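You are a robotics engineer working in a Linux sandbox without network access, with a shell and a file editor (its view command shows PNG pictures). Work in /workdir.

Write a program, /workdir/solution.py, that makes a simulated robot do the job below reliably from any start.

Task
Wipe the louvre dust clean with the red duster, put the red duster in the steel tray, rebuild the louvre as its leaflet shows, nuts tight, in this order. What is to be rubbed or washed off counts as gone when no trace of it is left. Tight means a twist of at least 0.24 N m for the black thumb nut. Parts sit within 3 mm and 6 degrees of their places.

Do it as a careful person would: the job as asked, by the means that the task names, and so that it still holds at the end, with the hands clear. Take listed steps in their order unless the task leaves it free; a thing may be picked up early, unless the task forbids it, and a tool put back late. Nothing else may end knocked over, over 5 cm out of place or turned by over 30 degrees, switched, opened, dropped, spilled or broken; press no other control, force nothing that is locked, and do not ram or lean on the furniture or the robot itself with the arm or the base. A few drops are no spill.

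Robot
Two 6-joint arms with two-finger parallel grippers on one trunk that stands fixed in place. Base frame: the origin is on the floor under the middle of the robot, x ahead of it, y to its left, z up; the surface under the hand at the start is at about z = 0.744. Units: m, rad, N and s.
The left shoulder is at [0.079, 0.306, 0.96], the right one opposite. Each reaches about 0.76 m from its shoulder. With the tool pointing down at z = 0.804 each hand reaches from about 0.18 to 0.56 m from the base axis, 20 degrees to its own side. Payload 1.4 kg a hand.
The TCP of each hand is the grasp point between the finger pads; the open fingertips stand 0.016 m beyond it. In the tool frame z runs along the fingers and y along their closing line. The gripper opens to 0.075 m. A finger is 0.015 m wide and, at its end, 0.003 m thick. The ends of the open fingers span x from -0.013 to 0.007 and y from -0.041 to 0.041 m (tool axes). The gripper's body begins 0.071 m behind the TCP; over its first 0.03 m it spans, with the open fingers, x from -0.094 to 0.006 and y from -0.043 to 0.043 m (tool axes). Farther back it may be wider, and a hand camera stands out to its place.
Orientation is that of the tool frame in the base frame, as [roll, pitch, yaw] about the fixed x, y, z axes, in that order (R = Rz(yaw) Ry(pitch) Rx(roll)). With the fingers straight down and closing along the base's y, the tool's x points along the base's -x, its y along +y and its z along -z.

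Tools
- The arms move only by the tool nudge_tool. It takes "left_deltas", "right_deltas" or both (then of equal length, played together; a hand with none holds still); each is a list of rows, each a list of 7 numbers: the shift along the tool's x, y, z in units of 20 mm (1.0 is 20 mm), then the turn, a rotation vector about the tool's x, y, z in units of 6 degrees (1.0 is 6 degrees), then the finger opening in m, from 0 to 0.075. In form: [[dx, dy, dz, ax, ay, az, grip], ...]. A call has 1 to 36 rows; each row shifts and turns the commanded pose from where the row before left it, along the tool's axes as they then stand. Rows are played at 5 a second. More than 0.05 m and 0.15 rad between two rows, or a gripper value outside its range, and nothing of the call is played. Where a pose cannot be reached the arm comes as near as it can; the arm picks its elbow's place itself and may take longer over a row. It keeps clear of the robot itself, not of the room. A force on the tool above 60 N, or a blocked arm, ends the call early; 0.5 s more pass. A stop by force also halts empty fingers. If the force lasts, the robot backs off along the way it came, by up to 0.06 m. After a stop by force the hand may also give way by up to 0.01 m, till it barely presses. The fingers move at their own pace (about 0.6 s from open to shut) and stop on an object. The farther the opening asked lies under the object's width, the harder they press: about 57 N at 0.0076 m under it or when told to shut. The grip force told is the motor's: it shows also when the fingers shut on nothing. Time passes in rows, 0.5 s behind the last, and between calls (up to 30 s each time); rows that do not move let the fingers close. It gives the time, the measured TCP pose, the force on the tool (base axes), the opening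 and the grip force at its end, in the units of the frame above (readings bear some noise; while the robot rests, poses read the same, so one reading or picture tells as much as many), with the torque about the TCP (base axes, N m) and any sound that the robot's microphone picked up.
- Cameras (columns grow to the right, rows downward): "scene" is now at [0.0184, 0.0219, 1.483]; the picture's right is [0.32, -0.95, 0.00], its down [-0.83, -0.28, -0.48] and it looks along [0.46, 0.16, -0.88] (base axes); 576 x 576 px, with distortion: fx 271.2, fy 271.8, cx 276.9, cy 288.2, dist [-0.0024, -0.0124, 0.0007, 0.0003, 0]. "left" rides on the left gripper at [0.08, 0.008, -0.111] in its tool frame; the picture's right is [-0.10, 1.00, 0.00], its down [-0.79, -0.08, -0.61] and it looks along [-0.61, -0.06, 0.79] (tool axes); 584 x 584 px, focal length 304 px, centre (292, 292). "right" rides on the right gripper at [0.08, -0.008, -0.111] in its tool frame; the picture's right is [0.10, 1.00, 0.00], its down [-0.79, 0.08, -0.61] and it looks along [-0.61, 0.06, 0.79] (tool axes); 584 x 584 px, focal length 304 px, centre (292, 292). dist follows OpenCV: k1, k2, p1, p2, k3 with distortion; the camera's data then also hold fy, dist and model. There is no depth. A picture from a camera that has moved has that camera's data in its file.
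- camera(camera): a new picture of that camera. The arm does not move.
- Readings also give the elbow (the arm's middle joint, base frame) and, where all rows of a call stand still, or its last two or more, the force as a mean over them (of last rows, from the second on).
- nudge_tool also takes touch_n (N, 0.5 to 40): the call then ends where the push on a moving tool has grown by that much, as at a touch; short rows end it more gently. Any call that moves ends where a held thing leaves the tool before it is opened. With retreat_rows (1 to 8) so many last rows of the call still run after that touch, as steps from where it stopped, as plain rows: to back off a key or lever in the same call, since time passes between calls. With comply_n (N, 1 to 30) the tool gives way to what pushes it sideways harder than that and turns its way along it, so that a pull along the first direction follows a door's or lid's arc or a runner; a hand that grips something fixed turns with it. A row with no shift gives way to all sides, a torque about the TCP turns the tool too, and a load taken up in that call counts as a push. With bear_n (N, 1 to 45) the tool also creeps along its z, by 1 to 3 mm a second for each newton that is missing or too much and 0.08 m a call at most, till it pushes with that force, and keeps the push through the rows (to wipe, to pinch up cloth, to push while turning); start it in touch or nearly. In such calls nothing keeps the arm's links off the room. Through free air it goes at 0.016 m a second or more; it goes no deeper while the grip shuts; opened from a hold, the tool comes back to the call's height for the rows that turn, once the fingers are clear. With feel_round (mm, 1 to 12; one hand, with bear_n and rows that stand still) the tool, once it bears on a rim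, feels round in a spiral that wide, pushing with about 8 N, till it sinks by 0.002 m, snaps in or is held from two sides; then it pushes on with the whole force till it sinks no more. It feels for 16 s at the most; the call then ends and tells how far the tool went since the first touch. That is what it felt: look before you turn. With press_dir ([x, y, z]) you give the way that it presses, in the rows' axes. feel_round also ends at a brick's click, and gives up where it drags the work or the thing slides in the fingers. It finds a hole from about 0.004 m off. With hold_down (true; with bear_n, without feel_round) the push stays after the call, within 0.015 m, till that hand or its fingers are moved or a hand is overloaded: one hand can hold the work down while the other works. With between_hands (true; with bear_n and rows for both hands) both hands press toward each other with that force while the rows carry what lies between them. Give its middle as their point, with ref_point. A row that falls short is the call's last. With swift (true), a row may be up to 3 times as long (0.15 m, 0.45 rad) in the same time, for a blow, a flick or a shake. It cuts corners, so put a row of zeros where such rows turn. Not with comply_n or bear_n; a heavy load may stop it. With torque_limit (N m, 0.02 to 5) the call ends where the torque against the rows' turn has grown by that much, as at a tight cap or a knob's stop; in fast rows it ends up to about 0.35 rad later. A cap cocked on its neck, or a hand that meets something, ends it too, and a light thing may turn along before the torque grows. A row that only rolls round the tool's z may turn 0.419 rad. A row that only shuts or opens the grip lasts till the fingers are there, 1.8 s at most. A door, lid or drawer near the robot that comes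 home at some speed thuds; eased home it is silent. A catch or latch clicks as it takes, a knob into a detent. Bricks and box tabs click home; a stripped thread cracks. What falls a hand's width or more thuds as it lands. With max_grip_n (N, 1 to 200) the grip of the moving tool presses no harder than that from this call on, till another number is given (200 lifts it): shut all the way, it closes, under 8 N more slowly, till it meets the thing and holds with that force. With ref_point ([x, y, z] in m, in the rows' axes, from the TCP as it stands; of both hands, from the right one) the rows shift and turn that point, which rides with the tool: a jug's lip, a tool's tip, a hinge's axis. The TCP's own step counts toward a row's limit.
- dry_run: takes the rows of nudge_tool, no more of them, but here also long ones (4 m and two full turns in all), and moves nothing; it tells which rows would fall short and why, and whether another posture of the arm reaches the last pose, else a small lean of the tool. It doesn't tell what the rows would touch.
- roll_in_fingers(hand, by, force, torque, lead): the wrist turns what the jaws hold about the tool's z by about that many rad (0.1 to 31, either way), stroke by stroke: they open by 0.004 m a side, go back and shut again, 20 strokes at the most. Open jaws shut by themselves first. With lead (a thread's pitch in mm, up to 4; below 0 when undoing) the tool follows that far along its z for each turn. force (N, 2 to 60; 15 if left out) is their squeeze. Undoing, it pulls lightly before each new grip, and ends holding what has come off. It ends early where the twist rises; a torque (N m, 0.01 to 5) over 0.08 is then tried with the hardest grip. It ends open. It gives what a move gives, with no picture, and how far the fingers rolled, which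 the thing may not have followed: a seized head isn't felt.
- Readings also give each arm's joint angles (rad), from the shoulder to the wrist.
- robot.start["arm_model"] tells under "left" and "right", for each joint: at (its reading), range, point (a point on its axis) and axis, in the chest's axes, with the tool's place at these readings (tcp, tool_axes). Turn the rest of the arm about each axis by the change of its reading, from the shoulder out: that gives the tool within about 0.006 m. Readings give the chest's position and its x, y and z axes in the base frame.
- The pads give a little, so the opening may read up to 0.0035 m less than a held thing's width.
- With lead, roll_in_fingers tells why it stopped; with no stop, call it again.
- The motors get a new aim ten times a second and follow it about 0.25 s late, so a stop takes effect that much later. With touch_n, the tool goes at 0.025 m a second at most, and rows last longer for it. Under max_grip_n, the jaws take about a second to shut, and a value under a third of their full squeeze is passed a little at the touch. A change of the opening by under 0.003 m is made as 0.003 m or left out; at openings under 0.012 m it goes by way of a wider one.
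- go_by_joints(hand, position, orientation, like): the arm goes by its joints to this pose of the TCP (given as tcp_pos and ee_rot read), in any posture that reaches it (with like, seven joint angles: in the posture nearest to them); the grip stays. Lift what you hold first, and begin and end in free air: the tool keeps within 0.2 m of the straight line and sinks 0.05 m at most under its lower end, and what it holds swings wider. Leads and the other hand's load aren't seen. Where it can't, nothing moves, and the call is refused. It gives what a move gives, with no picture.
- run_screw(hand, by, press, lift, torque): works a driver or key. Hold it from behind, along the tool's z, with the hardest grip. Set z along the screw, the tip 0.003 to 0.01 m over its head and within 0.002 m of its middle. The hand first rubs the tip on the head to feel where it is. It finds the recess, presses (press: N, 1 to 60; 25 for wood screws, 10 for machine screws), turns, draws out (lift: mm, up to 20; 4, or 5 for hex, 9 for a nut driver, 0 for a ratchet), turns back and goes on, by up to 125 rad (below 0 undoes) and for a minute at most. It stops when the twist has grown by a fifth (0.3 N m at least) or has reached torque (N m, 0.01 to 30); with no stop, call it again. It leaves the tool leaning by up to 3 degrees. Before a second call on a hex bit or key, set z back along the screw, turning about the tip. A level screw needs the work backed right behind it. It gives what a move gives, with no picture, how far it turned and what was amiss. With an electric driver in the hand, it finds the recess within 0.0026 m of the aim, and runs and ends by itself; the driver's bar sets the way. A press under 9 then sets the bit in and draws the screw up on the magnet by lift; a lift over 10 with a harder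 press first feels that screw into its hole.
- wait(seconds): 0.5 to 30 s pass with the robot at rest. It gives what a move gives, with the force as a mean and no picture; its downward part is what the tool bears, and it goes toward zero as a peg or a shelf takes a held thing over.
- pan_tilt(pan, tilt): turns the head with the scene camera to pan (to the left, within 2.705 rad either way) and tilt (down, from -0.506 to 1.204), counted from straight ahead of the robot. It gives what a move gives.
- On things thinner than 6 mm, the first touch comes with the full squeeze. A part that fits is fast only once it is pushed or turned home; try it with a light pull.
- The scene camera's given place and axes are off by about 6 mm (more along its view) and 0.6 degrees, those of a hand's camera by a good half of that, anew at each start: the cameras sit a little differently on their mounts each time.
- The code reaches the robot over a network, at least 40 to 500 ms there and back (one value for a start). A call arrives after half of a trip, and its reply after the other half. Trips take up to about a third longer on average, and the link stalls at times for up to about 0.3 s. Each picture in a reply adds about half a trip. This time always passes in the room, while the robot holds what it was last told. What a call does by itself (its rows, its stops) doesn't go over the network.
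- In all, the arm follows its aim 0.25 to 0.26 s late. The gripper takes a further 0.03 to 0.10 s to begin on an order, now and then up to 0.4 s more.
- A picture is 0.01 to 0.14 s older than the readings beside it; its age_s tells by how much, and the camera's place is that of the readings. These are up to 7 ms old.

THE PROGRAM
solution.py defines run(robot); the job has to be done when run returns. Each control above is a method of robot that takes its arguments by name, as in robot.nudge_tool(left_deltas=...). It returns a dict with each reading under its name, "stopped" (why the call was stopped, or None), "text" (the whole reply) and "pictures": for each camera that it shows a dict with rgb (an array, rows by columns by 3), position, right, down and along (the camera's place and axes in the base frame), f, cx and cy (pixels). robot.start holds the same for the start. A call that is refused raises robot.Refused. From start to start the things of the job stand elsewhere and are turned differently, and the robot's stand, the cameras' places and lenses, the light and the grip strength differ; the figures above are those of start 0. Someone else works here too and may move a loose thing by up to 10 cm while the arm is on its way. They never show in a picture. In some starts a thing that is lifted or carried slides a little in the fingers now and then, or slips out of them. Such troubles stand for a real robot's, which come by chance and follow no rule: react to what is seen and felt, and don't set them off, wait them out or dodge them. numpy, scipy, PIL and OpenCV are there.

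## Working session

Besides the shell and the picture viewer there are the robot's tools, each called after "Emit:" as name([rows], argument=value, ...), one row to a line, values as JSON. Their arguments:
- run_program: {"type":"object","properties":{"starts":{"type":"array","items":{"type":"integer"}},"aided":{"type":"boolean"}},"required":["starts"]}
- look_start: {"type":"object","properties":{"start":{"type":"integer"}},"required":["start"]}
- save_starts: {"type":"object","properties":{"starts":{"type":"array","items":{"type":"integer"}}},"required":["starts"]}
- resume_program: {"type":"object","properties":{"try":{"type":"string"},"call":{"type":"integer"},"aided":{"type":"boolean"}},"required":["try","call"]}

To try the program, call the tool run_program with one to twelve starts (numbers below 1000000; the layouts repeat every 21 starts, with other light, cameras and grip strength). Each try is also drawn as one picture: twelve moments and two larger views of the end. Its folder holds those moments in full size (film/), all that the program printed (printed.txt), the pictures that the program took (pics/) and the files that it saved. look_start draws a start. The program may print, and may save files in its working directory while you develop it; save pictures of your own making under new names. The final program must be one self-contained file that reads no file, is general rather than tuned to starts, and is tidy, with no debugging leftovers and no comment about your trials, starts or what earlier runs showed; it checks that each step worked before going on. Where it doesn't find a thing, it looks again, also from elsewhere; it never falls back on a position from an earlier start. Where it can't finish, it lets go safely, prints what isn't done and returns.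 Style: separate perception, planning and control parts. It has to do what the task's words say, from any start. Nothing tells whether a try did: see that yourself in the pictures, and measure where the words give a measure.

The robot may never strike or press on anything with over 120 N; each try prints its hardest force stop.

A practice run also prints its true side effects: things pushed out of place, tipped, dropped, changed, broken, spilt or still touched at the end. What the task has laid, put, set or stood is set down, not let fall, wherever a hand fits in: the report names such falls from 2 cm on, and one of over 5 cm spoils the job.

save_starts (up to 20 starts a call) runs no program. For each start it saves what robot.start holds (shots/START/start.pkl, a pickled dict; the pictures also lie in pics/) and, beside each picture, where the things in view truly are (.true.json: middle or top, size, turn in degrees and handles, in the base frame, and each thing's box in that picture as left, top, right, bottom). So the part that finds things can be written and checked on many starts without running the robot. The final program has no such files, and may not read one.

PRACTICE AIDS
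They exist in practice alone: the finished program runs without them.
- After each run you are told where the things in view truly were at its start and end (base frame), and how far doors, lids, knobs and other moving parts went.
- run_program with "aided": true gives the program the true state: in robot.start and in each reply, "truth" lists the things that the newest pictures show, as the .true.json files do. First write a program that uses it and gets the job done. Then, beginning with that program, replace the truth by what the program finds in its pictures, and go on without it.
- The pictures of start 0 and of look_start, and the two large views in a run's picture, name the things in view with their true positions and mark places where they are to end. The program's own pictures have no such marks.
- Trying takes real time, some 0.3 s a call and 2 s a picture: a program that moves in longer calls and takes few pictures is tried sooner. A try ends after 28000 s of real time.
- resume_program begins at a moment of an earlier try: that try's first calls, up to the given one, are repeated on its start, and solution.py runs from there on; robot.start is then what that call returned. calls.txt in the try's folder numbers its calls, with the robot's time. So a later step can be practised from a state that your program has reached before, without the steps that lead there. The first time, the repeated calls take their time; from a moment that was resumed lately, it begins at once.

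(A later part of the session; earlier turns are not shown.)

```bash
cd /workdir && cat dev/build.py dev/log.py dev/job.py dev/t11.py lg sp dev/sp.py dev/ed.py
```

```text
"""build.py [devfile ...]: concatenates src/*.py (and dev files) into solution.py; lib.py always gets src alone."""
import glob,sys
src=''.join(open(f).read() for f in sorted(glob.glob('/workdir/src/*.py')))
open('/workdir/dev/lib.py','w').write(src)
if sys.argv[1:]!=['lib']:
    open('/workdir/solution.py','w').write(src+''.join('\n\n'+(open('/workdir/dev/'+f).read() if f.endswith('.py') else f+'\n') for f in sys.argv[1:]))
import pickle as _pk,time as _time,os as _os,traceback as _tb
np.set_printoptions(precision=2,suppress=True,linewidth=200)
SC=np.array([57.3]*3+[1000]*3)
_LOG=open('log.txt','w');_N=[0];_PICS=[];_T0=_time.time();_CELL=[None]
def LOG(*a): print(f'[{_N[0]}]',*a,file=_LOG,flush=True)
def P6(T): return np.r_[place_of(T)*1000,yaw_of(T)/DEG].round(1)
def TL(T):
    R=T[:3,:3];yaw=np.arctan2(-R[0,1],R[1,1]);return f'{(place_of(T)*1000).round(1)} yaw {yaw/DEG:.1f} tilt {np.arcsin(np.clip(-R[2,0],-1,1))/DEG:.1f} roll {np.arcsin(R[2,1])/DEG:.1f}'
class Spy:
    def __init__(s,robot): s.r=robot;s.start=robot.start;s.Refused=robot.Refused;s.truth={};s.t=0;s.last=robot.start;s.note(robot.start)
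    def note(s,r):
        s.t=r.get('t',s.t)
        for t in r.get('truth',[]): s.truth[(t['name'],tuple(np.round(t.get('centre') or t['top'],2)))]=t
    def __getattr__(s,n):
        f=getattr(s.r,n)
        def g(**k):
            try: r=f(**k)
            except Exception as e: LOG('REFUSED',n,e);raise
            _N[0]+=1;s.note(r);s.last=r
            if r.get('stopped'): LOG('STOPPED',n,r['stopped'],{a:b for a,b in k.items() if 'deltas' not in a})
            for line in r['text'].split('\n'):
                key=line.split(':')[0]
                if not(key in r and key not in('sound',) or line.startswith(('t:','truth')) or not line.strip()) and n!='camera': LOG('TEXT',line[:300])
            return r
        return g
def wrap_method(cls,name,after):
    f=getattr(cls,name)
    def g(self,*a,**k):
        r=f(self,*a,**k);after(self,r,*a,**k);return r
    setattr(cls,name,g)
def _keep(cell,p,*a,**k):
    name=a[0].name if a and isinstance(a[0],Arm) else 'scene';arm=a[0] if name!='scene' else None
    _PICS.append(dict(n=_N[0],cam=name,camera=p.camera,blind=np.packbits(p.blind>0),shape=p.blind.shape,white=np.median((arm.whites if arm else cell.scene_whites) or [np.ones(3)],0),tool=arm.tool if arm else None,opening=arm.opening if arm else None,things=[(t.part.name,t.place,t.fitted) for t in cell.room.things],fits=[]));p.rec=_PICS[-1];_CELL[0]=cell
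    if arm: LOG('pic',name,TL(arm.tool),'frame',getattr(p,'frame',None),'rest',arm.calibration.rest*SC)
wrap_method(Workplace,'picture',_keep);wrap_method(Workplace,'scene_picture',_keep)
def _fit(f,r,picture,shape,*a,**k):
    if shape is FRAME: picture.frame=(f.matched,f.seen)
    elif hasattr(picture,'rec') and hasattr(shape,'name'): picture.rec['fits'].append((shape.name,f.place,f.matched,f.seen))
wrap_method(Fit,'__init__',_fit)
def dump(robot,**extra):
    c=_CELL[0];_pk.dump(dict(pics=_PICS,truth=list(robot.truth.values()),base=c and c.base,table=c and c.room.table,leaflet=c and [(b.middle,b.half) for b in c.room.leaflet],**extra),open('data.pkl','wb'))
class _Pk(_pk.Pickler):
    def persistent_id(s,o):
        if isinstance(o,Spy): return 'ROBOT'
        if isinstance(o,Grip): return 'GRIPS[%s]'%s.persistent_id(o.part)
        if isinstance(o,(type,Part,Shape)):
            for k,v in globals().items():
                if v is o and (not isinstance(o,type) or o.__module__==Box.__module__): return k
def checkpoint(obj,robot,name=''):
    with open(f'state{_N[0]}.pkl','wb') as f: _Pk(f,2).dump((obj,robot.truth))
    LOG('=== CHECKPOINT',name,'t',robot.t,'real',round(_time.time()-_T0))
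def restore(robot):
    if 'RESUME' not in globals(): return None
    class U(_pk.Unpickler):
        def persistent_load(s,k): return robot if k=='ROBOT' else eval(k)
    obj,robot.truth=U(open(f'/workdir/runs/{RESUME[0]}/state{RESUME[1]}.pkl','rb')).load();_N[0]=RESUME[1];return obj
def TRUE(c,name,near):
    r=c.robot
    if not hasattr(c,'Fi'):
        d=[t for t in r.truth.values() if t['name']=='louvre dust']
        if not d: return ''
        c.Fi=pose([-0.0015,0.001,0])@inv(flat_pose(*d[0]['centre'],-yaw_of(c.base))@pose([-0.135,0,0]))
    ts=sorted([(apply(c.Fi,[t['centre']])[0],t) for t in r.last.get('truth',[]) if name in t['name'] and 'centre' in t],key=lambda x:norm(x[0]-near))[:1]
    return ['true']+[((p*1000).round(1).tolist(),t.get('tilt')) for p,t in ts]
def before(cls,name,fn):
    f=getattr(cls,name)
    def g(self,*a,**k): fn(self,*a,**k);return f(self,*a,**k)
    setattr(cls,name,g)
_LF=[None]
wrap_method(Fit,'__init__',lambda f,r,*a,**k:_LF.__setitem__(0,f))
FT=lambda:f'fit {_LF[0].matched}/{_LF[0].seen}/{_LF[0].total} {(_LF[0].motion*SC).round(1)}'
Trouble.__init__=lambda s,*a:LOG('TROUBLE',*a)
before(Job,'do',lambda j,*a:checkpoint(j,j.robot,j.steps[0][0] if j.steps and a[0]!='finish' else 'finish'))
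wrap_method(Workplace,'take_stock',lambda c,r,p,parts,*a:LOG('stock',' '.join(f'{t.part.name.split()[-1]}({t.place[0,3]*1000:.0f},{t.place[1,3]*1000:.0f})' for t in r),[len(c.room.all_of(P)) for P in Job.STOCK]))
before(Fitter,'pick',lambda s,g:LOG('grasp',g.arm.name,round(g.cost,2),TL(g.tool),'->',TL(g.goal@g.hold)))
wrap_method(Arm,'set_fingers',lambda a,r,*x:LOG('fingers',a.opening,a.squeeze))
wrap_method(Arm,'press',lambda a,r,T,**k:LOG(' press',(a.miss(T)*SC).round(1),a.force))
wrap_method(Arm,'poise',lambda a,r,T,*x:LOG(' poise',(a.miss(T)*SC).round(1)))
wrap_method(Fitter,'carry',lambda s,r,h:LOG('held',FT(),TRUE(s.workplace,s.grasp.thing.part.name,place_of(_LF[0].place)),'mine',P6(_LF[0].place@pose([0,0,-s.grasp.thing.part.size[2]/2]))))
wrap_method(Fitter,'swing_onto_far_stud',lambda s,r,*a:LOG('swung',r,FT()))
wrap_method(Fitter,'sits_right',lambda s,r,a,t,*x:LOG('sits',r,FT(),TRUE(s.workplace,t.part.name,place_of(t.place))))
_TW=[]
wrap_method(NutDriver,'stroke',lambda s,r,*a:_TW.append(round(float(r),2)))
wrap_method(NutDriver,'tighten',lambda s,r:_TW.append(('T',r,float(s.arm.moment[2]))))
def _rd(s,r): LOG('driven',r,s.arm.name,round((s.turning.first-s.turning.last)/DEG),TL(s.turning.tools(0.))[-20:],_TW);_TW.clear()
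wrap_method(NutDriver,'run_down',_rd)
before(Wiper,'take',lambda s,p:LOG('pinch',p.arm.name,round(p.cost,2),TL(p.tool),P6(p.cloth.place)))
wrap_method(Wiper,'wipe',lambda s,r,d:LOG('wiped',TL(s.arm.tool)))
wrap_method(Wiper,'dust_left',lambda s,r:LOG('dust left',r))
wrap_method(Cloth,'lies_in',lambda s,r,t:LOG('in tray',r,(lambda l:((np.abs(l)<TRAY.size[:2]/2+0.008).all(1).mean().round(2),l.mean(0)*1000))(apply(inv(t.place),s.points)[:,:2])))
def _wrapf(name,after):
    f=globals()[name]
    def g(*a,**k):
        r=f(*a,**k);after(r,*a,**k);return r
    globals()[name]=g
_wrapf('dust_in',lambda r,p:LOG('dust',r[0].mean().round(2),r[1].sum()))
_wrapf('route',lambda r,*a:r[1]<0.003 and LOG('ROUTE GAP',round(r[1]*1000,1)))
def run(robot):
    robot=Spy(robot)
    try:
        job=restore(robot) or Job(robot)
        if 'STEPS' in globals(): job.steps=STEPS(job.steps)
        job.run();LOG('END t',robot.t,'real',round(_time.time()-_T0),'left',len(job.steps))
    except Exception: LOG(_tb.format_exc());print(_tb.format_exc()[-200:])
    dump(robot)
from dv import *
class R: Refused=Exception
def world(i):
    s=shot(i);r=R();r.start=s;c=Workplace(r);p=c.scene_picture(s);F=true_frame(s['truth']);Fi=inv(F)
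    for t in s['truth']:
        k={'washed vane':(VANE,-0.0025),'tie bar':(BAR,TABLE+0.016),'trim strip':(STRIP,TABLE+0.018),'black thumb nut':(NUT,TABLE+0.013),'steel tray':(TRAY,TABLE+0.022)}.get(t['name'])
        if k:
            T=Fi@flat_pose(*(t.get('centre') or t['top']),(t.get('yaw',0)+90*(k[0] in(VANE,TRAY)))*DEG);T[2,3]=k[1];c.room.things.append(Thing(k[0],T))
        if t['name']=='red duster':
            P=np.stack(grid(span(.06,.004),span(.06,.004),[0]),-1);P=P[norm(P)<.06];c.room.things.append(Cloth(P+apply(Fi,[t['centre']])[0],.06-norm(P)))
    return c
if __name__=='__main__':
  for i in eval(sys.argv[1]):
    c=world(i);room=c.room;w=Wiper(c);t0=time.time();f=lambda x:'-' if np.isinf(x) else f'{x:.1f}'
    out=[' '.join(['/'.join(f(x) for x in(Pinch(room,a,room.all_of(DUSTER)[0]).cost,leaning(room,a,w.stroke_ends())[1],*[leaning(room,a,[place_of(t.place)])[1] for t in room.all_of(TRAY)])) for a in c.arms])]
    room.things.remove(room.all_of(DUSTER)[0])
    for st in Job(None).steps[4:]:
        part,goal=(NUT,st[2]) if st[1]=='screw_on' else st[2:];th=room.all_of(part)
        if part is VANE: th=sorted(th,key=lambda t:-t.place[1,3])[:2]
        o='?'
        if th: g=best_grasp(room,c.arms,th,[goal]);o=g.arm.name[0]+f(g.cost);room.things.remove(g.thing);stand=g.thing.stand
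        t=Thing(part,goal);t.stand=stand if th else [];t.fitted=True;room.things.append(t)
        if part is NUT: u=min((Turning(room,a,t) for a in c.arms),key=lambda u:u.cost);o+=':'+u.arm.name[0]+f(u.cost)
        out.append(('|' if part is BAR else '')+o)
    print(i,*out,flush=True)
#!/bin/bash
# lg [run-prefix] : log without picture lines
d=$(ls -d /workdir/runs/$1* | tail -1); echo $d; grep -v '] pic ' $d/log.txt | sed -E 's/ +/ /g; s/\[ /[/g' | cut -c1-${W:-260}
#!/bin/bash
rm -f /workdir/v/a.png; cd /workdir/dev && python sp.py "$@"
"""sp.py run n1,n2.. [cols] [scale] [x0,y0,x1,y1] [nofit]: pictures of a run with the part fits drawn."""
from dv import *
run=sys.argv[1]+'*';ns=[int(n) for n in sys.argv[2].split(',')];A=sys.argv[3:]+[None]*4
cols=int(A[0] or 3);sc=float(A[1] or 1);crop=[int(int(x)*sc) for x in (A[2] or '0,0,584,380').split(',')]
P={p.name:p for p in globals().values() if isinstance(p,Part)};ims=[]
for r in data(run)['pics']:
    if r['n'] in ns:
        p=getpic(run,r);o=canvas(p,sc)
        for name,T,m,s in ([] if A[3] else r['fits']):
            W=apply(T,P[name].outline(apply(inv(T),[p.eye])[0])[0]);dots(o,p,W[p.shows(W)],(255,0,0) if m>0.5*s else (255,0,255),sc,10)
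        ims.append(label(o[crop[1]:crop[3],crop[0]:crop[2]].copy(),r['n']))
sheet(ims,'a',cols)
def sub(f,*pairs):
    import glob
    f=glob.glob('/workdir/src/%s*'%f)[0] if f[0].isdigit() else '/workdir/'+f
    s=open(f).read()
    for a,b in pairs:
        assert a in s,(f,a);s=s.replace(a,b)
    open(f,'w').write(s)
def cut(f,a,b,new):
    import glob
    f=glob.glob('/workdir/src/%s*'%f)[0] if f[0].isdigit() else '/workdir/'+f
    s=open(f).read();i=s.index(a);j=s.index(b,i+1) if b else len(s);open(f,'w').write(s[:i]+new+s[j:])
```

```bash
cd /workdir && python dev/build.py log.py job.py && cd dev && cat dv.py && python - <<'E'
from t11 import *
for i in (0,1,7):
    c=world(i)
    for t in c.room.things:
        if t.part is not VANE: print(i,t.part.name,(place_of(t.place)*1000).round(),round(yaw_of(t.place)/DEG))
E
```

```text
import subprocess,sys,pickle,glob,json,time
subprocess.run([sys.executable,'/workdir/dev/build.py','lib'])
from lib import *
from snaps import sheet,load
np.set_printoptions(precision=2,suppress=True,linewidth=200)
def shot(i):
    s=pickle.load(open(f'/workdir/shots/{i}/start.pkl','rb'));T={}
    for f in glob.glob(f'/workdir/shots/{i}/pics/*.true.json'):
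        d=json.load(open(f))
        for t in (d if isinstance(d,list) else d.get('things',d)): T[(t['name'],tuple(t.get('centre') or t['top']))]=t
    s['truth']=list(T.values());return s
def true_frame(truth):
    d=[t for t in truth if t['name']=='louvre dust']
    if not d: return None
    d=d[0];return flat_pose(*d['centre'],wrap((d['yaw']+90)*DEG,np.pi))@pose([-0.135,0,-0.0005])
def dots(img,pic,points,col=(255,0,0),sc=1,r=12):
    for u,v in pic.project(points):
        if abs(u)<2000 and abs(v)<2000: cv2.circle(img,(int(((u+.5)*sc-.5)*16),int(((v+.5)*sc-.5)*16)),r,col,-1,cv2.LINE_AA,4)
    return img
def canvas(pic,sc=1,blind=False):
    o=np.clip(pic.raw,0,255)
    if blind: o=o+(pic.blind[...,None]>0)*np.array([0,0,60])
    return cv2.resize(np.clip(o,0,255).astype(np.uint8),None,fx=sc,fy=sc,interpolation=cv2.INTER_CUBIC)
def show_fit(img,f,col=(255,0,0),sc=1):
    P=apply(f.pivot,f.points);return dots(img,f.picture,P[f.picture.shows(P)],col,sc)
from PIL import Image
def rawpic(run,n):
    d=json.load(open(f'/workdir/runs/{run}/pics/{n}.json'));d['rgb']=np.array(Image.open(f'/workdir/runs/{run}/pics/{n}.png').convert('RGB'));return d
rd=lambda r,h:pose(r[h+'_tcp_pos'],Rotation.from_euler('xyz',r[h+'_ee_rot']).as_matrix())
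def wires(img,pic,lines,col=(255,0,0),sc=1):
    for L in lines: cv2.polylines(img,[(((pic.project(np.array(L))+.5)*sc-.5)*16).astype(np.int32)],False,col,1,cv2.LINE_AA,4)
    return img
def boxlines(b):
    c=b.corners();return [c[[i,j]] for i in range(8) for j in range(i+1,8) if bin(i^j).count('1')==1]
def rundir(run): return glob.glob(f'/workdir/runs/{run}')[0].split('/')[-1]
def data(run):
    d=pickle.load(open(f'/workdir/runs/{rundir(run)}/data.pkl','rb'))
    fs=[f.split('/')[-1][:-4] for f in glob.glob(f'/workdir/runs/{rundir(run)}/pics/*.png')];fs=sorted((f for f in fs if int(f.split('_')[0])),key=lambda f:int(f.split('_')[0]))
    live=[r for r in d['pics'] if r['n']]
    fs=fs[-len(live):]
    for r,f in zip(live,fs): r['file']=f
    d['pics']=[r for r in live if 'file' in r];return d
def getpic(run,rec):
    p=Picture(rawpic(rundir(run),rec['file']));p.camera=rec['camera'];p.blind=np.unpackbits(rec['blind'])[:np.prod(rec['shape'])].reshape(rec['shape']);p.balance(rec['white']);return p
def label(o,t): cv2.putText(o,str(t),(4,18),0,0.6,(255,255,0),2);return o
0 duster [ 195. -328.   -1.] 0
0 tray [  12. -438.  -14.] -1
0 tie bar [206.  -7. -20.] -88
0 trim strip [112. 483. -18.] 11
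0 trim strip [123. 424. -18.] 11
0 thumb nut [ 25.  77. -23.] 16
1 duster [ 226. -280.   -1.] 0
1 tray [  54. -472.  -14.] 0
1 tie bar [203.  -2. -20.] -93
1 trim strip [139. 428. -18.] 17
1 thumb nut [-15. -26. -23.] -74
1 thumb nut [ 13.  47. -23.] 153
7 duster [ 167. -283.   -1.] 0
7 tray [  48. -495.  -14.] -11
7 tie bar [258.  33. -20.] 83
7 trim strip [ 60. 470. -18.] -2
7 trim strip [ 58. 410. -18.] -2
7 thumb nut [148. 321. -23.] 7
```

Emit:
run_program(starts=[0,13], aided=true)

```text
start 0: the program ran to its end; ended at 273 s after 138 calls; force stops 0; side effects: none; picture: runs/017_start0/film.png
truly, at the start (base frame, m): red duster middle [0.542, -0.106, 0.755], its own corners [[0.494, 0.003, 0.748], [0.482, -0.106, 0.744], [0.627, -0.159, 0.745], [0.552, -0.115, 0.749]], 45% lying open; louvre dust middle [0.522, 0.227, 0.78], turned -97.0 degrees; steel tray top [0.347, -0.193, 0.748], turned -98.0 degrees; washed vane middle [0.418, 0.567, 0.765], turned -102.0 degrees; washed vane middle [0.413, 0.541, 0.765], turned -102.0 degrees; washed vane middle [0.408, 0.516, 0.765], turned -102.0 degrees; washed vane middle [0.402, 0.49, 0.765], turned -102.0 degrees; washed vane middle [0.397, 0.465, 0.765], turned -102.0 degrees; washed vane middle [0.319, 0.019, 0.765], turned -104.0 degrees; washed vane middle [0.313, -0.006, 0.765], turned -104.0 degrees; washed vane middle [0.307, -0.032, 0.765], turned -104.0 degrees; washed vane middle [0.3, -0.057, 0.765], turned -104.0 degrees; tie bar middle [0.592, 0.211, 0.752], turned -95.0 degrees; trim strip middle [0.558, 0.709, 0.759], turned 4.0 degrees; trim strip middle [0.562, 0.649, 0.759], turned 4.0 degrees; black thumb nut middle [0.422, 0.317, 0.75], turned 9.0 degrees
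truly, at the end (base frame, m): red duster middle [0.353, -0.178, 0.764], its own corners [[0.391, -0.156, 0.772], [0.315, -0.138, 0.749], [0.327, -0.216, 0.75], [0.423, -0.234, 0.753]], 19% lying open; steel tray top [0.347, -0.193, 0.748], turned -98.0 degrees; washed vane middle [0.417, 0.558, 0.764], turned -103.0 degrees; washed vane middle [0.404, 0.354, 0.767], turned -97.0 degrees; washed vane middle [0.4, 0.326, 0.767], turned -97.0 degrees; washed vane middle [0.4, 0.482, 0.764], turned -103.0 degrees; washed vane middle [0.394, 0.456, 0.764], turned -103.0 degrees; washed vane middle [0.319, 0.019, 0.765], turned -104.0 degrees; washed vane middle [0.313, -0.006, 0.765], turned -104.0 degrees; washed vane middle [0.307, -0.032, 0.765], turned -104.0 degrees; washed vane middle [0.3, -0.057, 0.765], turned -104.0 degrees; tie bar middle [0.592, 0.211, 0.752], turned -95.0 degrees; trim strip middle [0.558, 0.709, 0.759], turned 4.0 degrees; trim strip middle [0.562, 0.649, 0.759], turned 4.0 degrees; black thumb nut middle [0.464, -0.007, 0.75], turned -37.0 degrees; black thumb nut middle [0.594, 0.455, 0.75], turned 93.0 degrees
Not done, as no hand can get at the vane: fitting vane 3, fitting vane 4, fitting vane 5, fitting vane 6, fitting vane 7, fitting vane 8, fitting vane 9, fitting the tie bar, fitting the far trim strip, fitting the near trim strip, fitting and tightening nut 1, fitting and tightening nut 2, fitting and tightening nut 3, fitting and tightening nut 4.

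start 13: the program ran to its end; ended at 392 s after 203 calls; force stops 0; side effects: none; picture: runs/017_start13/film.png
truly, at the start (base frame, m): red duster middle [0.49, -0.432, 0.762], its own corners [[0.479, -0.394, 0.741], [0.42, -0.403, 0.746], [0.492, -0.489, 0.746], [0.521, -0.402, 0.748]], 22% lying open; louvre dust middle [0.479, -0.126, 0.777], turned -99.0 degrees; washed vane middle [0.343, 0.228, 0.761], turned -96.0 degrees; washed vane middle [0.34, 0.202, 0.761], turned -96.0 degrees; washed vane middle [0.337, 0.176, 0.761], turned -96.0 degrees; washed vane middle [0.334, 0.151, 0.761], turned -96.0 degrees; washed vane middle [0.331, 0.125, 0.761], turned -96.0 degrees; washed vane middle [0.26, -0.325, 0.761], turned -101.0 degrees; washed vane middle [0.255, -0.35, 0.761], turned -101.0 degrees; washed vane middle [0.251, -0.376, 0.761], turned -101.0 degrees; washed vane middle [0.246, -0.401, 0.761], turned -101.0 degrees; tie bar middle [0.561, -0.162, 0.749], turned -99.0 degrees; trim strip middle [0.456, 0.33, 0.756], turned -5.0 degrees; trim strip middle [0.451, 0.27, 0.756], turned -5.0 degrees; black thumb nut middle [0.537, 0.423, 0.747], turned -156.0 degrees; black thumb nut middle [0.554, 0.126, 0.747], turned 164.0 degrees
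truly, at the end (base frame, m): red duster middle [0.32, -0.565, 0.763], its own corners [[0.321, -0.533, 0.745], [0.274, -0.517, 0.752], [0.286, -0.601, 0.745], [0.351, -0.553, 0.75]], 19% lying open; steel tray top [0.308, -0.564, 0.745], turned -80.0 degrees; washed vane middle [0.36, -0.023, 0.763], turned -99.0 degrees; washed vane middle [0.365, 0.004, 0.764], turned -99.0 degrees; washed vane middle [0.355, -0.051, 0.763], turned -98.0 degrees; washed vane middle [0.352, -0.079, 0.763], turned -99.0 degrees; washed vane middle [0.349, -0.106, 0.763], turned -99.0 degrees; washed vane middle [0.26, -0.325, 0.761], turned -101.0 degrees; washed vane middle [0.255, -0.35, 0.761], turned -101.0 degrees; washed vane middle [0.251, -0.376, 0.761], turned -101.0 degrees; washed vane middle [0.246, -0.401, 0.761], turned -101.0 degrees; tie bar middle [0.561, -0.162, 0.749], turned -99.0 degrees; trim strip middle [0.458, 0.334, 0.756], turned -7.0 degrees; trim strip middle [0.45, 0.276, 0.756], turned -8.0 degrees; black thumb nut middle [0.537, 0.423, 0.747], turned -156.0 degrees; black thumb nut middle [0.554, 0.126, 0.747], turned 164.0 degrees
Not done, as no hand can get at the vane: fitting vane 6, fitting vane 7, fitting vane 8, fitting vane 9, fitting the tie bar, fitting the far trim strip, fitting the near trim strip, fitting and tightening nut 1, fitting and tightening nut 2, fitting and tightening nut 3, fitting and tightening nut 4.
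```

```bash
cd /workdir && W=200 ./lg 017_start0
```

```text
/workdir/runs/017_start0
[0] === CHECKPOINT finding the louvre and its parts t 0.0 real 0
[5] stock duster(191,-321) tray(12,-436) strip(124,423) strip(114,481) vane(-44,-230) vane(-48,-255) vane(-51,-281) vane(-54,-307) vane(-19,221) vane(-17,247) vane(-15,271) vane(-13,296) vane(-11,321)
[5] === CHECKPOINT wiping the dust off t 11.4 real 12
[5] pinch left 0.8 [183.1 -314.3 -19.4] yaw -32.8 tilt 36.0 roll 0.0 [190.8 -321.4 -1. 0. ]
[19] press [-0.3 -0.6 0.1 1. -0.2 6.2] [-1.6 2.9 2.2]
[20] fingers 0.0023 12.3
[24] press [-0.1 -0.2 0.1 0.6 -0.1 -0.1] [-5.2 1.9 -0.5]
[27] wiped [135. -132.1 136.7] yaw 2.9 tilt 10.6 roll 0.6
[29] dust 0.74 53
[31] dust 0.52 20
[31] dust left False
[31] === CHECKPOINT putting the duster in the tray t 74.3 real 158
[34] press [-0.2 -0.2 0.3 2.1 -0.4 1.9] [0.2 1.3 1.6]
[35] fingers 0.0353 0.0
[39] stock duster(19,-422) [1, 1, 2, 9, 1, 4]
[39] in tray True (np.float64(1.0), array([6.87, 14.06]))
[39] === CHECKPOINT clearing the frame's opening t 95.2 real 201
[41] stock nut(23,77) [1, 1, 2, 9, 1, 4]
[43] stock nut(23,78) [1, 1, 2, 9, 1, 4]
[43] grasp left 0.01 [21. 77. -17.] yaw 15.0 tilt 10.0 roll 0.0 -> [97.9 -238.8 -16.5] yaw -30.0 tilt 10.0 roll 0.0
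[47] press [0.1 0.1 -0.1 0.2 -1. -0.7] [0.4 -0.4 1.2]
[48] fingers 0.0231 17.0
[52] held fit 28/28/44 [0. 0.2 -0. 1.2 0.1 -0.6] ['true', ([101.5, -235.7, -5.0], 0)] mine [103.2 -238.2 -5.8 -29.8]
[53] press [0. -0. 0. 2.7 -0.7 1.4] [-1.3 1.7 4.6]
[57] stock [1, 1, 2, 9, 1, 4]
[57] === CHECKPOINT fitting vane 1 t 125.4 real 223
[59] stock vane(-11,299) vane(-11,325) vane(-14,273) vane(-16,246) [1, 1, 2, 9, 1, 4]
[59] grasp left 0.14 [-40.5 301.4 -1.3] yaw -5.3 tilt 5.0 roll 0.0 -> [-29.5 112. 1.8] yaw -0.0 tilt 5.0 roll 0.0
[63] press [-0.2 0.3 -0.1 0.1 -2.6 0. ] [-1.5 -0.3 1.3]
[64] fingers 0.003 29.4
[68] held fit 33/45/150 [-0.1 0.2 -0. 0.9 0.1 -0. ] ['true', ([0.7, 114.5, 24.0], 1)] mine [-0.6 112.2 23. 0.1]
[84] poise [-0. 0.4 -0.2 -1.5 -3. -1.6]
[85] press [0.1 0.1 -0.1 0. -2.4 6.9] [-1. -1.2 6. ]
[87] press [0.5 0.3 -0.1 1.6 -0.4 -0.6] [2. 0.2 0.5]
[88] press [0.5 0.3 0.1 1.4 -0.2 2.3] [0.2 -0.5 3.5]
[92] sits True fit 72/77/150 [0.8 -0.4 0.1 0.3 0. -1.5] ['true', ([2.7, 114.8, -13.0], 0)]
[92] === CHECKPOINT fitting vane 2 t 186.4 real 282
[94] stock vane(-15,272) vane(-16,245) vane(-19,219) [1, 1, 2, 8, 1, 4]
[94] grasp left 0.13 [-44.6 274.5 -0.9] yaw -5.8 tilt 5.0 roll 0.0 -> [-29.5 84. 1.8] yaw -0.0 tilt 5.0 roll 0.0
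[101] press [-0.2 0.3 -0.1 0.8 -4.4 -0.3] [-1.8 -1.2 0.7]
[102] fingers 0.0033 29.9
[106] held fit 33/45/150 [-0.1 -0.1 -0. 0.7 0.2 -0.1] ['true', ([2.8, 85.6, 23.0], 1)] mine [0.3 82.2 23.3 0.1]
[122] poise [0. 0.5 -0.2 -1. -2.6 -1.3]
[123] press [0.2 0.3 -0.2 0.6 -2.9 6.8] [-2.6 0.2 5.8]
[125] press [0.2 0.1 -0.2 0.4 -2.5 6.1] [-1.9 1. 6.3]
[127] press [0.7 0.7 -0.1 -1.1 -1. -2.4] [-0.2 1.3 -1.4]
[128] press [0.4 0.4 -0. -0. -0.3 2.7] [1.2 -0.6 4.2]
[132] sits True fit 67/79/150 [0.8 -0.6 0.1 0.4 -0.1 -2.1] ['true', ([1.7, 86.5, -13.0], 0)]
[132] === CHECKPOINT fitting vane 3 t 261.3 real 358
[134] stock vane(-22,210) vane(-18,312) [1, 1, 2, 7, 1, 4]
[136] stock [1, 1, 2, 6, 1, 4]
[136] TROUBLE the vane is not where it was seen
[137] press [0.1 0.2 -0.2 0.9 -2.2 -0.4] [0. 0.6 -2.5]
[137] TROUBLE no hand can get at the vane
[137] TROUBLE no hand can get at the vane
[137] TROUBLE no hand can get at the vane
[137] TROUBLE no hand can get at the vane
[137] TROUBLE no hand can get at the vane
[137] === CHECKPOINT finish t 268.9 real 367
[138] END t 273.3 real 369 left 14
```

View /workdir/runs/017_start0/film.png

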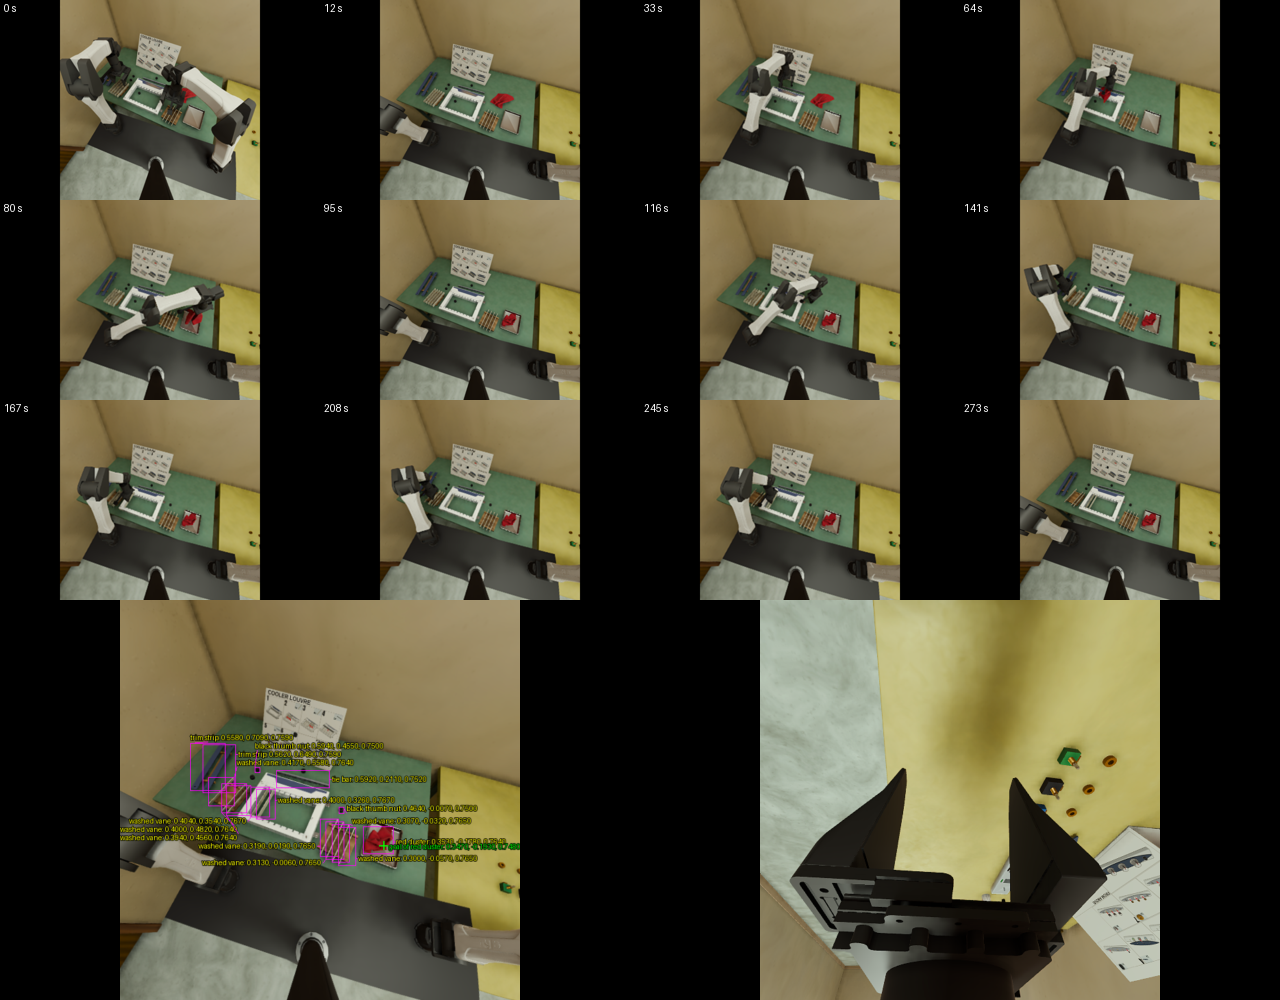

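```bash
cd /workdir && W=170 ./lg 017_start13; cat runs/017_start0/calls.txt | sed -n 66,90p | cut -c1-150
```

```text
/workdir/runs/017_start13
[0] === CHECKPOINT finding the louvre and its parts t 0.0 real 0
[5] stock duster(189,-301) tray(36,-464) strip(42,446) strip(46,387) vane(-55,329) vane(-53,303) vane(-54,277) vane(-52,252) vane(-51,225) vane(-55,-230) vane(-38,-256) v
[5] === CHECKPOINT wiping the dust off t 8.1 real 11
[5] pinch right 0.0 [188. -300. -16.] yaw -8.4 tilt -0.0 roll 0.0 [189.1 -300.7 -1. 0. ]
[19] press [0. -0.1 0. -0.2 1.4 2.9] [-3. 2.2 2.5]
[20] fingers 0.0068 31.8
[24] press [0.2 0.8 -0.5 -3.8 -0.2 -3.2] [-2. 0.5 0. ]
[27] wiped [135.5 -128.1 140.8] yaw 22.3 tilt 21.5 roll 0.6
[29] dust 0.97 0
[31] dust 0.51 0
[31] dust left False
[31] === CHECKPOINT putting the duster in the tray t 71.1 real 242
[34] press [0.4 0.5 0.4 -0.3 1.2 -1.8] [-0.8 -0.5 0.8]
[35] fingers 0.0353 0.0
[39] stock duster(43,-470) [1, 1, 2, 9, 1, 4]
[39] in tray True (np.float64(0.96), array([4.02, -8.37]))
[39] === CHECKPOINT clearing the frame's opening t 88.2 real 320
[41] stock [1, 1, 2, 9, 1, 4]
[41] === CHECKPOINT fitting vane 1 t 93.1 real 324
[54] stock vane(-53,277) vane(-54,330) vane(-62,304) vane(-51,251) [1, 1, 2, 9, 1, 4]
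[54] grasp left 0.08 [-91. 302.7 -0.5] yaw 2.1 tilt 5.0 roll 0.0 -> [-29.5 112. 1.8] yaw -0.0 tilt 5.0 roll 0.0
[57] press [0. 0.2 -0. -2. 0. -1.7] [0.4 0.2 0.7]
[58] fingers 0.003 30.9
[62] held fit 27/37/150 [-0.1 0.1 0. 6. -0.2 0.1] ['true', ([8.8, 115.3, 22.0], 1)] mine [5.9 112.7 22.7 0.2]
[69] poise [0.2 0.2 -0.1 0.5 -0.2 0.3]
[70] press [0.2 0.2 -0.1 0. 0.2 -0.5] [2.1 -1.2 0.6]
[71] press [0.2 -0. -0.1 0.2 0.4 3.1] [-0.5 0.6 2.7]
[75] sits True fit 106/116/150 [0.9 -0.1 0.1 0.3 -0.3 -1.4] ['true', ([2.0, 113.3, -13.0], 0)]
[75] === CHECKPOINT fitting vane 2 t 153.5 real 379
[77] stock vane(-57,337) vane(-52,278) [1, 1, 2, 8, 1, 4]
[77] grasp left 0.09 [-86. 335.9 -1.2] yaw 2.1 tilt 5.0 roll 0.0 -> [-29.5 84. 1.8] yaw -0.0 tilt 5.0 roll 0.0
[80] press [-0.2 0.1 -0.1 0.2 -0.6 -0. ] [-0.6 0.3 1.1]
[81] fingers 0.003 30.6
[85] held fit 32/43/150 [-0.1 0.3 0. 1.6 -0.2 0.1] ['true', ([3.8, 87.3, 24.0], 0)] mine [3.5 84.9 25. 0.1]
[94] poise [0. 0.1 -0.1 -0.9 0.4 -2.7]
[95] press [0. -0.1 -0.1 -0.2 -0.5 0.3] [-0.8 0.2 1.3]
[96] press [0. -0.2 -0. 0.4 -0.2 3.2] [1.4 0.2 1.9]
[100] sits True fit 103/115/150 [1. -0.2 0. 0.3 -0.3 -1.8] ['true', ([1.0, 85.9, -14.0], 0)]
[100] === CHECKPOINT fitting vane 3 t 195.1 real 422
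[102] stock vane(-56,290) vane(-58,262) [1, 1, 2, 6, 1, 4]
[102] grasp left 0.11 [-85.1 289.6 -1.3] yaw 1.4 tilt 5.0 roll 0.0 -> [-29.5 56. 1.8] yaw -0.0 tilt 5.0 roll 0.0
[105] press [0.1 0.4 0.1 -1.1 0.5 -0.7] [-0.3 0.1 0.3]
[106] fingers 0.003 31.3
[110] held fit 31/43/150 [-0.1 0.4 0. 1.4 -0.4 0.1] ['true', ([2.7, 59.9, 24.0], 0)] mine [2.6 57. 24.4 0.3]
[119] poise [0. 0.1 0.2 -0.9 0.9 -0.8]
[120] press [-0.1 0.1 0.2 -0.9 0.7 9.5] [2.3 -1.3 5.4]
[122] press [-0.1 0.1 -0. -1.3 -0.7 9.2] [-3.3 3.2 3.5]
[124] press [-0.3 0.1 -0.1 -0.9 -0.7 9.2] [-0.6 0.6 4.6]
[126] press [-0.1 -0. 0.1 0.9 0.4 0.4] [-0.1 -0.6 1.3]
[127] press [-0.2 -0.3 -0. 0.4 -0.4 5.3] [-0.2 -0.8 3.2]
[131] sits True fit 117/124/150 [0.9 0.2 0.2 0.3 -0. -1.4] ['true', ([0.0, 57.5, -14.0], 0)]
[131] === CHECKPOINT fitting vane 4 t 251.6 real 480
[133] stock vane(-46,272) vane(-61,243) [1, 1, 2, 6, 1, 4]
[133] grasp left 0.13 [-75.1 271.4 -0.6] yaw 1.7 tilt 5.0 roll 0.0 -> [-29.5 28. 1.8] yaw -0.0 tilt 5.0 roll 0.0
[136] press [-0.1 0.5 0.2 -0.7 0.7 -1. ] [0.6 -0.3 0.9]
[137] fingers 0.0034 29.4
[141] held fit 27/45/150 [-0.2 -0. 0. -3.8 -0.4 -0.1] ['true', ([-8.3, 31.0, 25.0], 1)] mine [-3.1 28.7 25.4 0.1]
[143] poise [-0.1 0.3 0.2 0.1 -0.2 -0.9]
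[144] press [-0.2 0.6 0.3 -1.1 0.1 8.9] [2.6 -1.5 4.6]
[146] press [-0.3 0.3 -0.2 -0.6 0.2 8.8] [0.2 -1.7 3.3]
[148] press [-0.4 0.1 -0.1 -0.3 -0.2 6.5] [-0.8 2. 4.5]
[150] press [-0.5 0.1 0.2 0.7 0.2 6.6] [0.8 -1.7 2.9]
[150] TROUBLE the vane does not go into its seat
[151] press [0.2 0.6 -0.1 -0.5 -0.4 -4.5] [-0.1 0.3 -2. ]
[154] held fit 36/49/150 [-0. 0.8 0.1 -4.9 -0.3 0. ] ['true', ([-6.1, 30.3, 24.0], 6)] mine [-4.8 28. 25.6 0.1]
[156] poise [0.1 0.1 0.1 -0.1 -0.2 -1. ]
[157] press [-0.2 0.2 0.2 -0.3 0.1 6. ] [0.1 -0.1 3.5]
[159] press [-0.5 0.2 -0. -0.2 -1. 5.9] [-1.1 1.6 1.8]
[161] press [-0.4 0.1 0.1 0.1 -0.5 5.9] [1.5 -0.5 2.4]
[163] press [-0.3 -0. -0. 1.5 -0.7 -2. ] [2.4 -3. -0.6]
[164] press [-0.4 -0.3 0.1 2. 0.3 7.1] [-1.8 3.3 3. ]
[166] press [-0.2 -0.4 0. 2.2 -0.7 4.6] [-3. 3.6 2.4]
[170] sits True fit 95/104/150 [1. -0.2 0. 0.4 -0.2 -1.8] ['true', ([1.1, 29.3, -14.0], 0)]
[170] === CHECKPOINT fitting vane 5 t 328.7 real 563
[172] stock vane(-55,253) [1, 1, 2, 5, 1, 4]
[172] grasp left 0.2 [-85.7 251.8 -1.5] yaw 1.6 tilt 10.0 roll 0.0 -> [-30.4 0. 1.5] yaw -0.0 tilt 10.0 roll 0.0
[175] press [-0. -0.1 0.1 -0.4 1. -1.1] [-0.5 -0.8 1. ]
[176] fingers 0.0034 31.0
[180] held fit 32/43/150 [-0.2 -0.3 0. -0.7 -0.4 -0.1] ['true', ([0.8, 3.0, 24.0], 0)] mine [-0.3 1. 23.9 0. ]
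[193] poise [0.3 0.2 0.1 1.4 1.9 -2.4]
[194] press [0. -0. -0. 0.5 0.4 -0.6] [0.2 0.2 0.8]
[195] press [-0.1 -0. 0. 0.7 1.1 1.7] [-0.8 1.1 2.1]
[199] sits True fit 107/114/150 [1.1 0.2 0.1 0. 0.4 -0.5] ['true', ([2.0, 2.2, -14.0], 0)]
[199] === CHECKPOINT fitting vane 6 t 377.6 real 614
[202] stock vane(-54,-230) vane(-55,-256) vane(-56,-282) vane(-57,-308) [1, 1, 2, 4, 1, 4]
[202] TROUBLE no hand can get at the vane
[202] TROUBLE no hand can get at the vane
[202] TROUBLE no hand can get at the vane
[202] TROUBLE no hand can get at the vane
[202] TROUBLE no hand can get at the vane
[202] TROUBLE no hand can get at the vane
[202] === CHECKPOINT finish t 386.2 real 621
[203] END t 391.9 real 624 left 11
66 143.2 s nudge_tool
67 144.4 s nudge_tool
68 144.4 s camera
69 145.6 s nudge_tool
70 148.0 s nudge_tool
71 150.4 s nudge_tool
72 151.8 s nudge_tool
73 152.9 s nudge_tool
74 155.3 s nudge_tool
75 157.7 s nudge_tool
76 159.1 s nudge_tool
77 160.3 s nudge_tool
78 162.6 s nudge_tool
79 165.0 s nudge_tool
80 166.6 s nudge_tool
81 167.8 s nudge_tool
82 170.2 s nudge_tool
83 172.5 s nudge_tool
84 174.1 s nudge_tool
85 175.5 s nudge_tool
86 180.1 s nudge_tool
87 180.9 s nudge_tool
88 182.2 s nudge_tool
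89 183.4 s nudge_tool
90 185.2 s nudge_tool
```

```bash
cd /workdir && ./sp 017_start0 29,31,59,94,134,136 3 0.9 0,0,584,420
```

```text
(no output)
```

View /workdir/v/a.png

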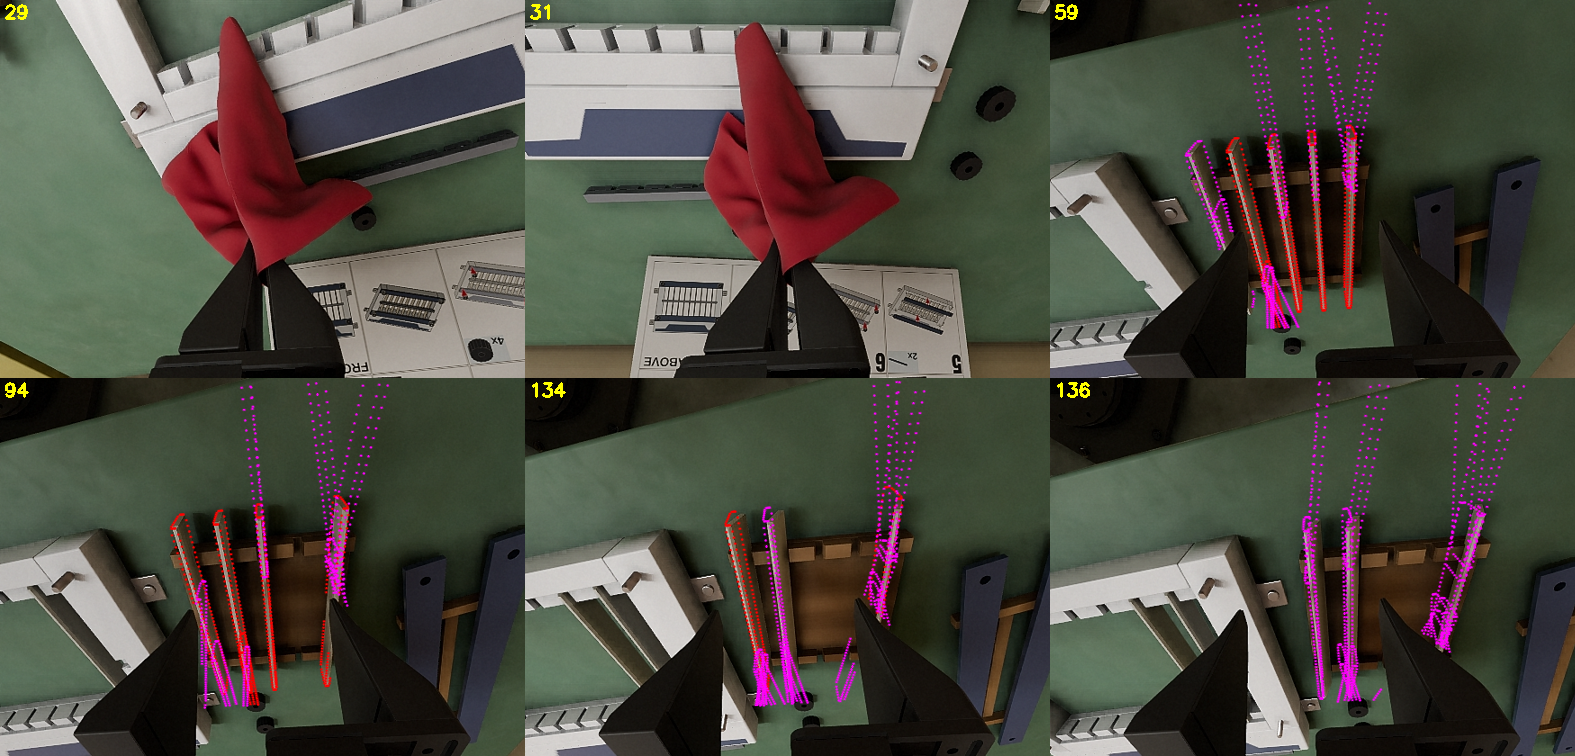

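```bash
cd /workdir && ./sp 017_start13 54,62,133,141,154,202 3 2 160,60,420,330; cd dev; python - <<'E'
from dv import *
d=data('017_start13')
for t in d['pics'][-1]['things']: print(t[0],(place_of(t[1])*1000).round(),round(yaw_of(t[1])/DEG),t[2])
E
```

```text
tray [  36. -464.  -14.] 20 False
trim strip [ 42. 446. -18.] 4 False
trim strip [ 46. 387. -18.] 4 False
vane [ -55. -230.   -3.] -2 False
vane [ -38. -256.   -3.] -2 False
vane [ -57. -282.   -3.] -2 False
vane [ -57. -308.   -3.] -2 False
tie bar [381. 197. -20.] 9 False
thumb nut [-123.  176.  -23.] 0 False
thumb nut [167. 259. -23.] 0 False
thumb nut [379. 242. -23.] 0 False
thumb nut [105. 549. -23.] 0 False
duster [  43. -470.   -1.] 0 False
vane [  0. 112.   0.] 0 True
vane [ 0. 84.  0.] 0 True
vane [ 0. 56.  0.] 0 True
vane [ 0. 28.  0.] 0 True
vane [0. 0. 0.] 0 True
```

View /workdir/v/a.png

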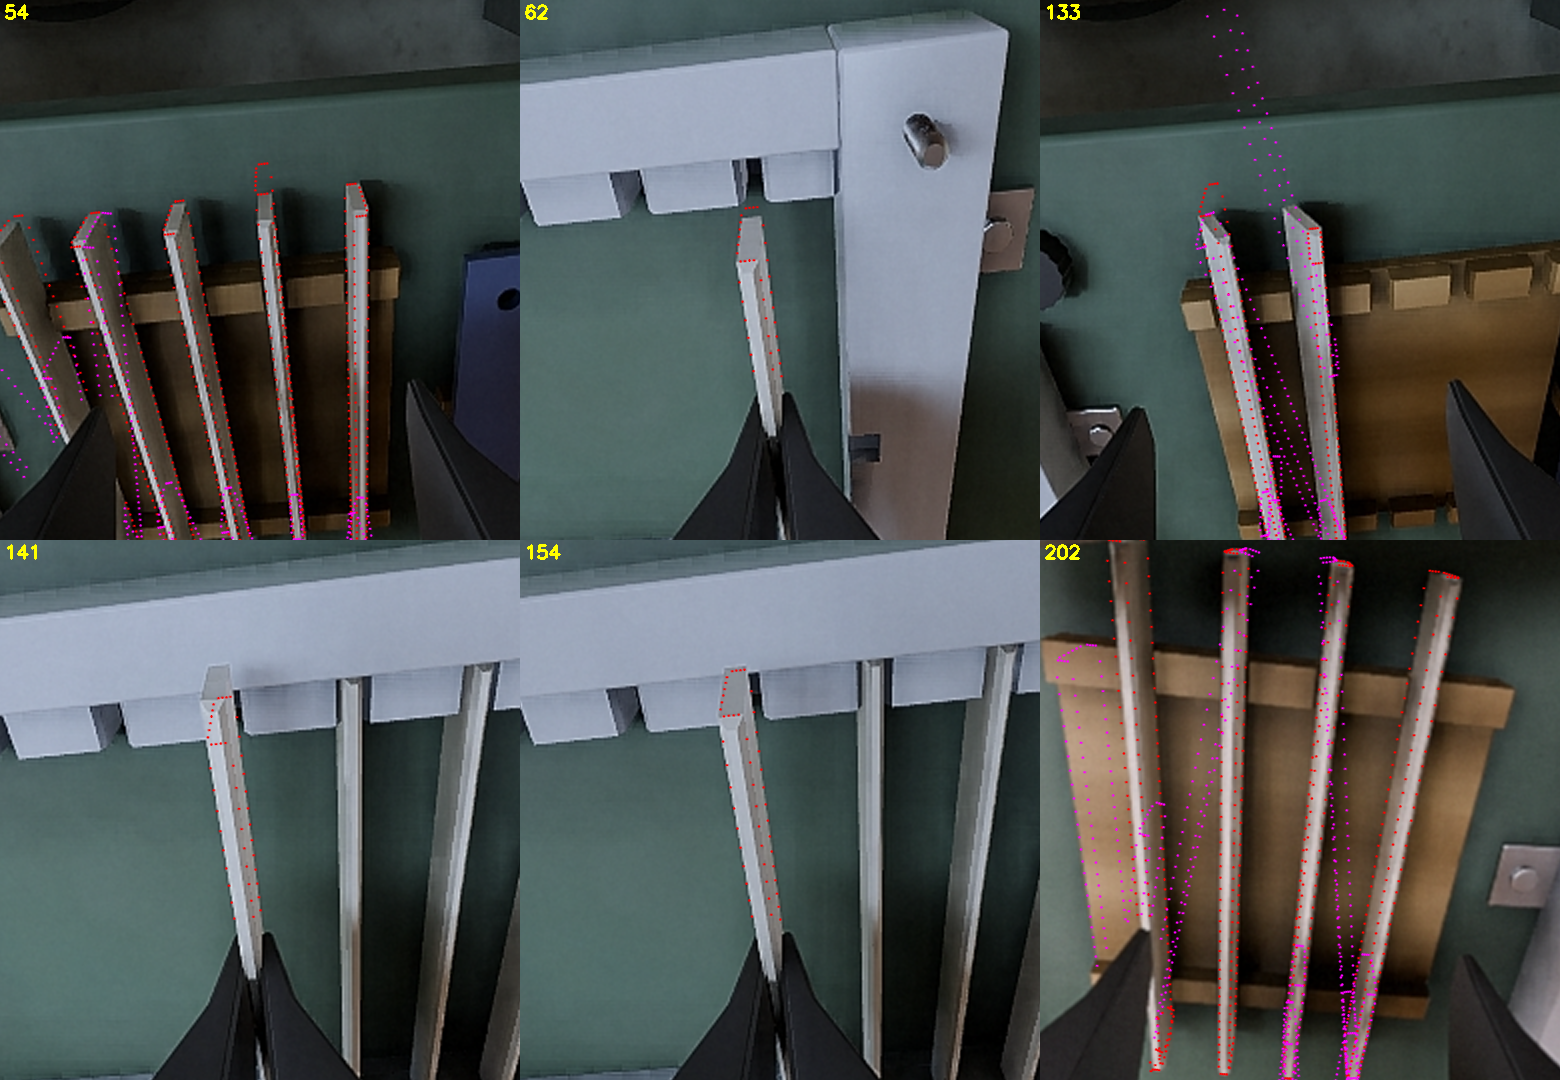

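```bash
cd /workdir && cd dev && python - <<'E'
from dv import *
ims=[]
for run in('017_start13','017_start0'):
    d=data(run);r=[r for r in d['pics'] if r['cam']=='scene'];r0=[x for x in r if x['n']==5][0];p=getpic(run,r0);o=canvas(p,2.6)
    P={p.name:p for p in globals().values() if isinstance(p,Part)}
    for n,T,f in r[-1]['things']:
        if n in('tie bar','thumb nut'): wires(o,p,[P[n].box(T,0.012).corners()[[1,3,7,5,1]]],(255,0,0),2.6)
    c=p.project(np.array([[.1,0.05,0]]))[0]*2.6;ims.append(o[int(c[1])-300:int(c[1])+200,max(0,int(c[0])-600):][:,:1200])
sheet(ims,'a',1)
E
```

```text
(no output)
```

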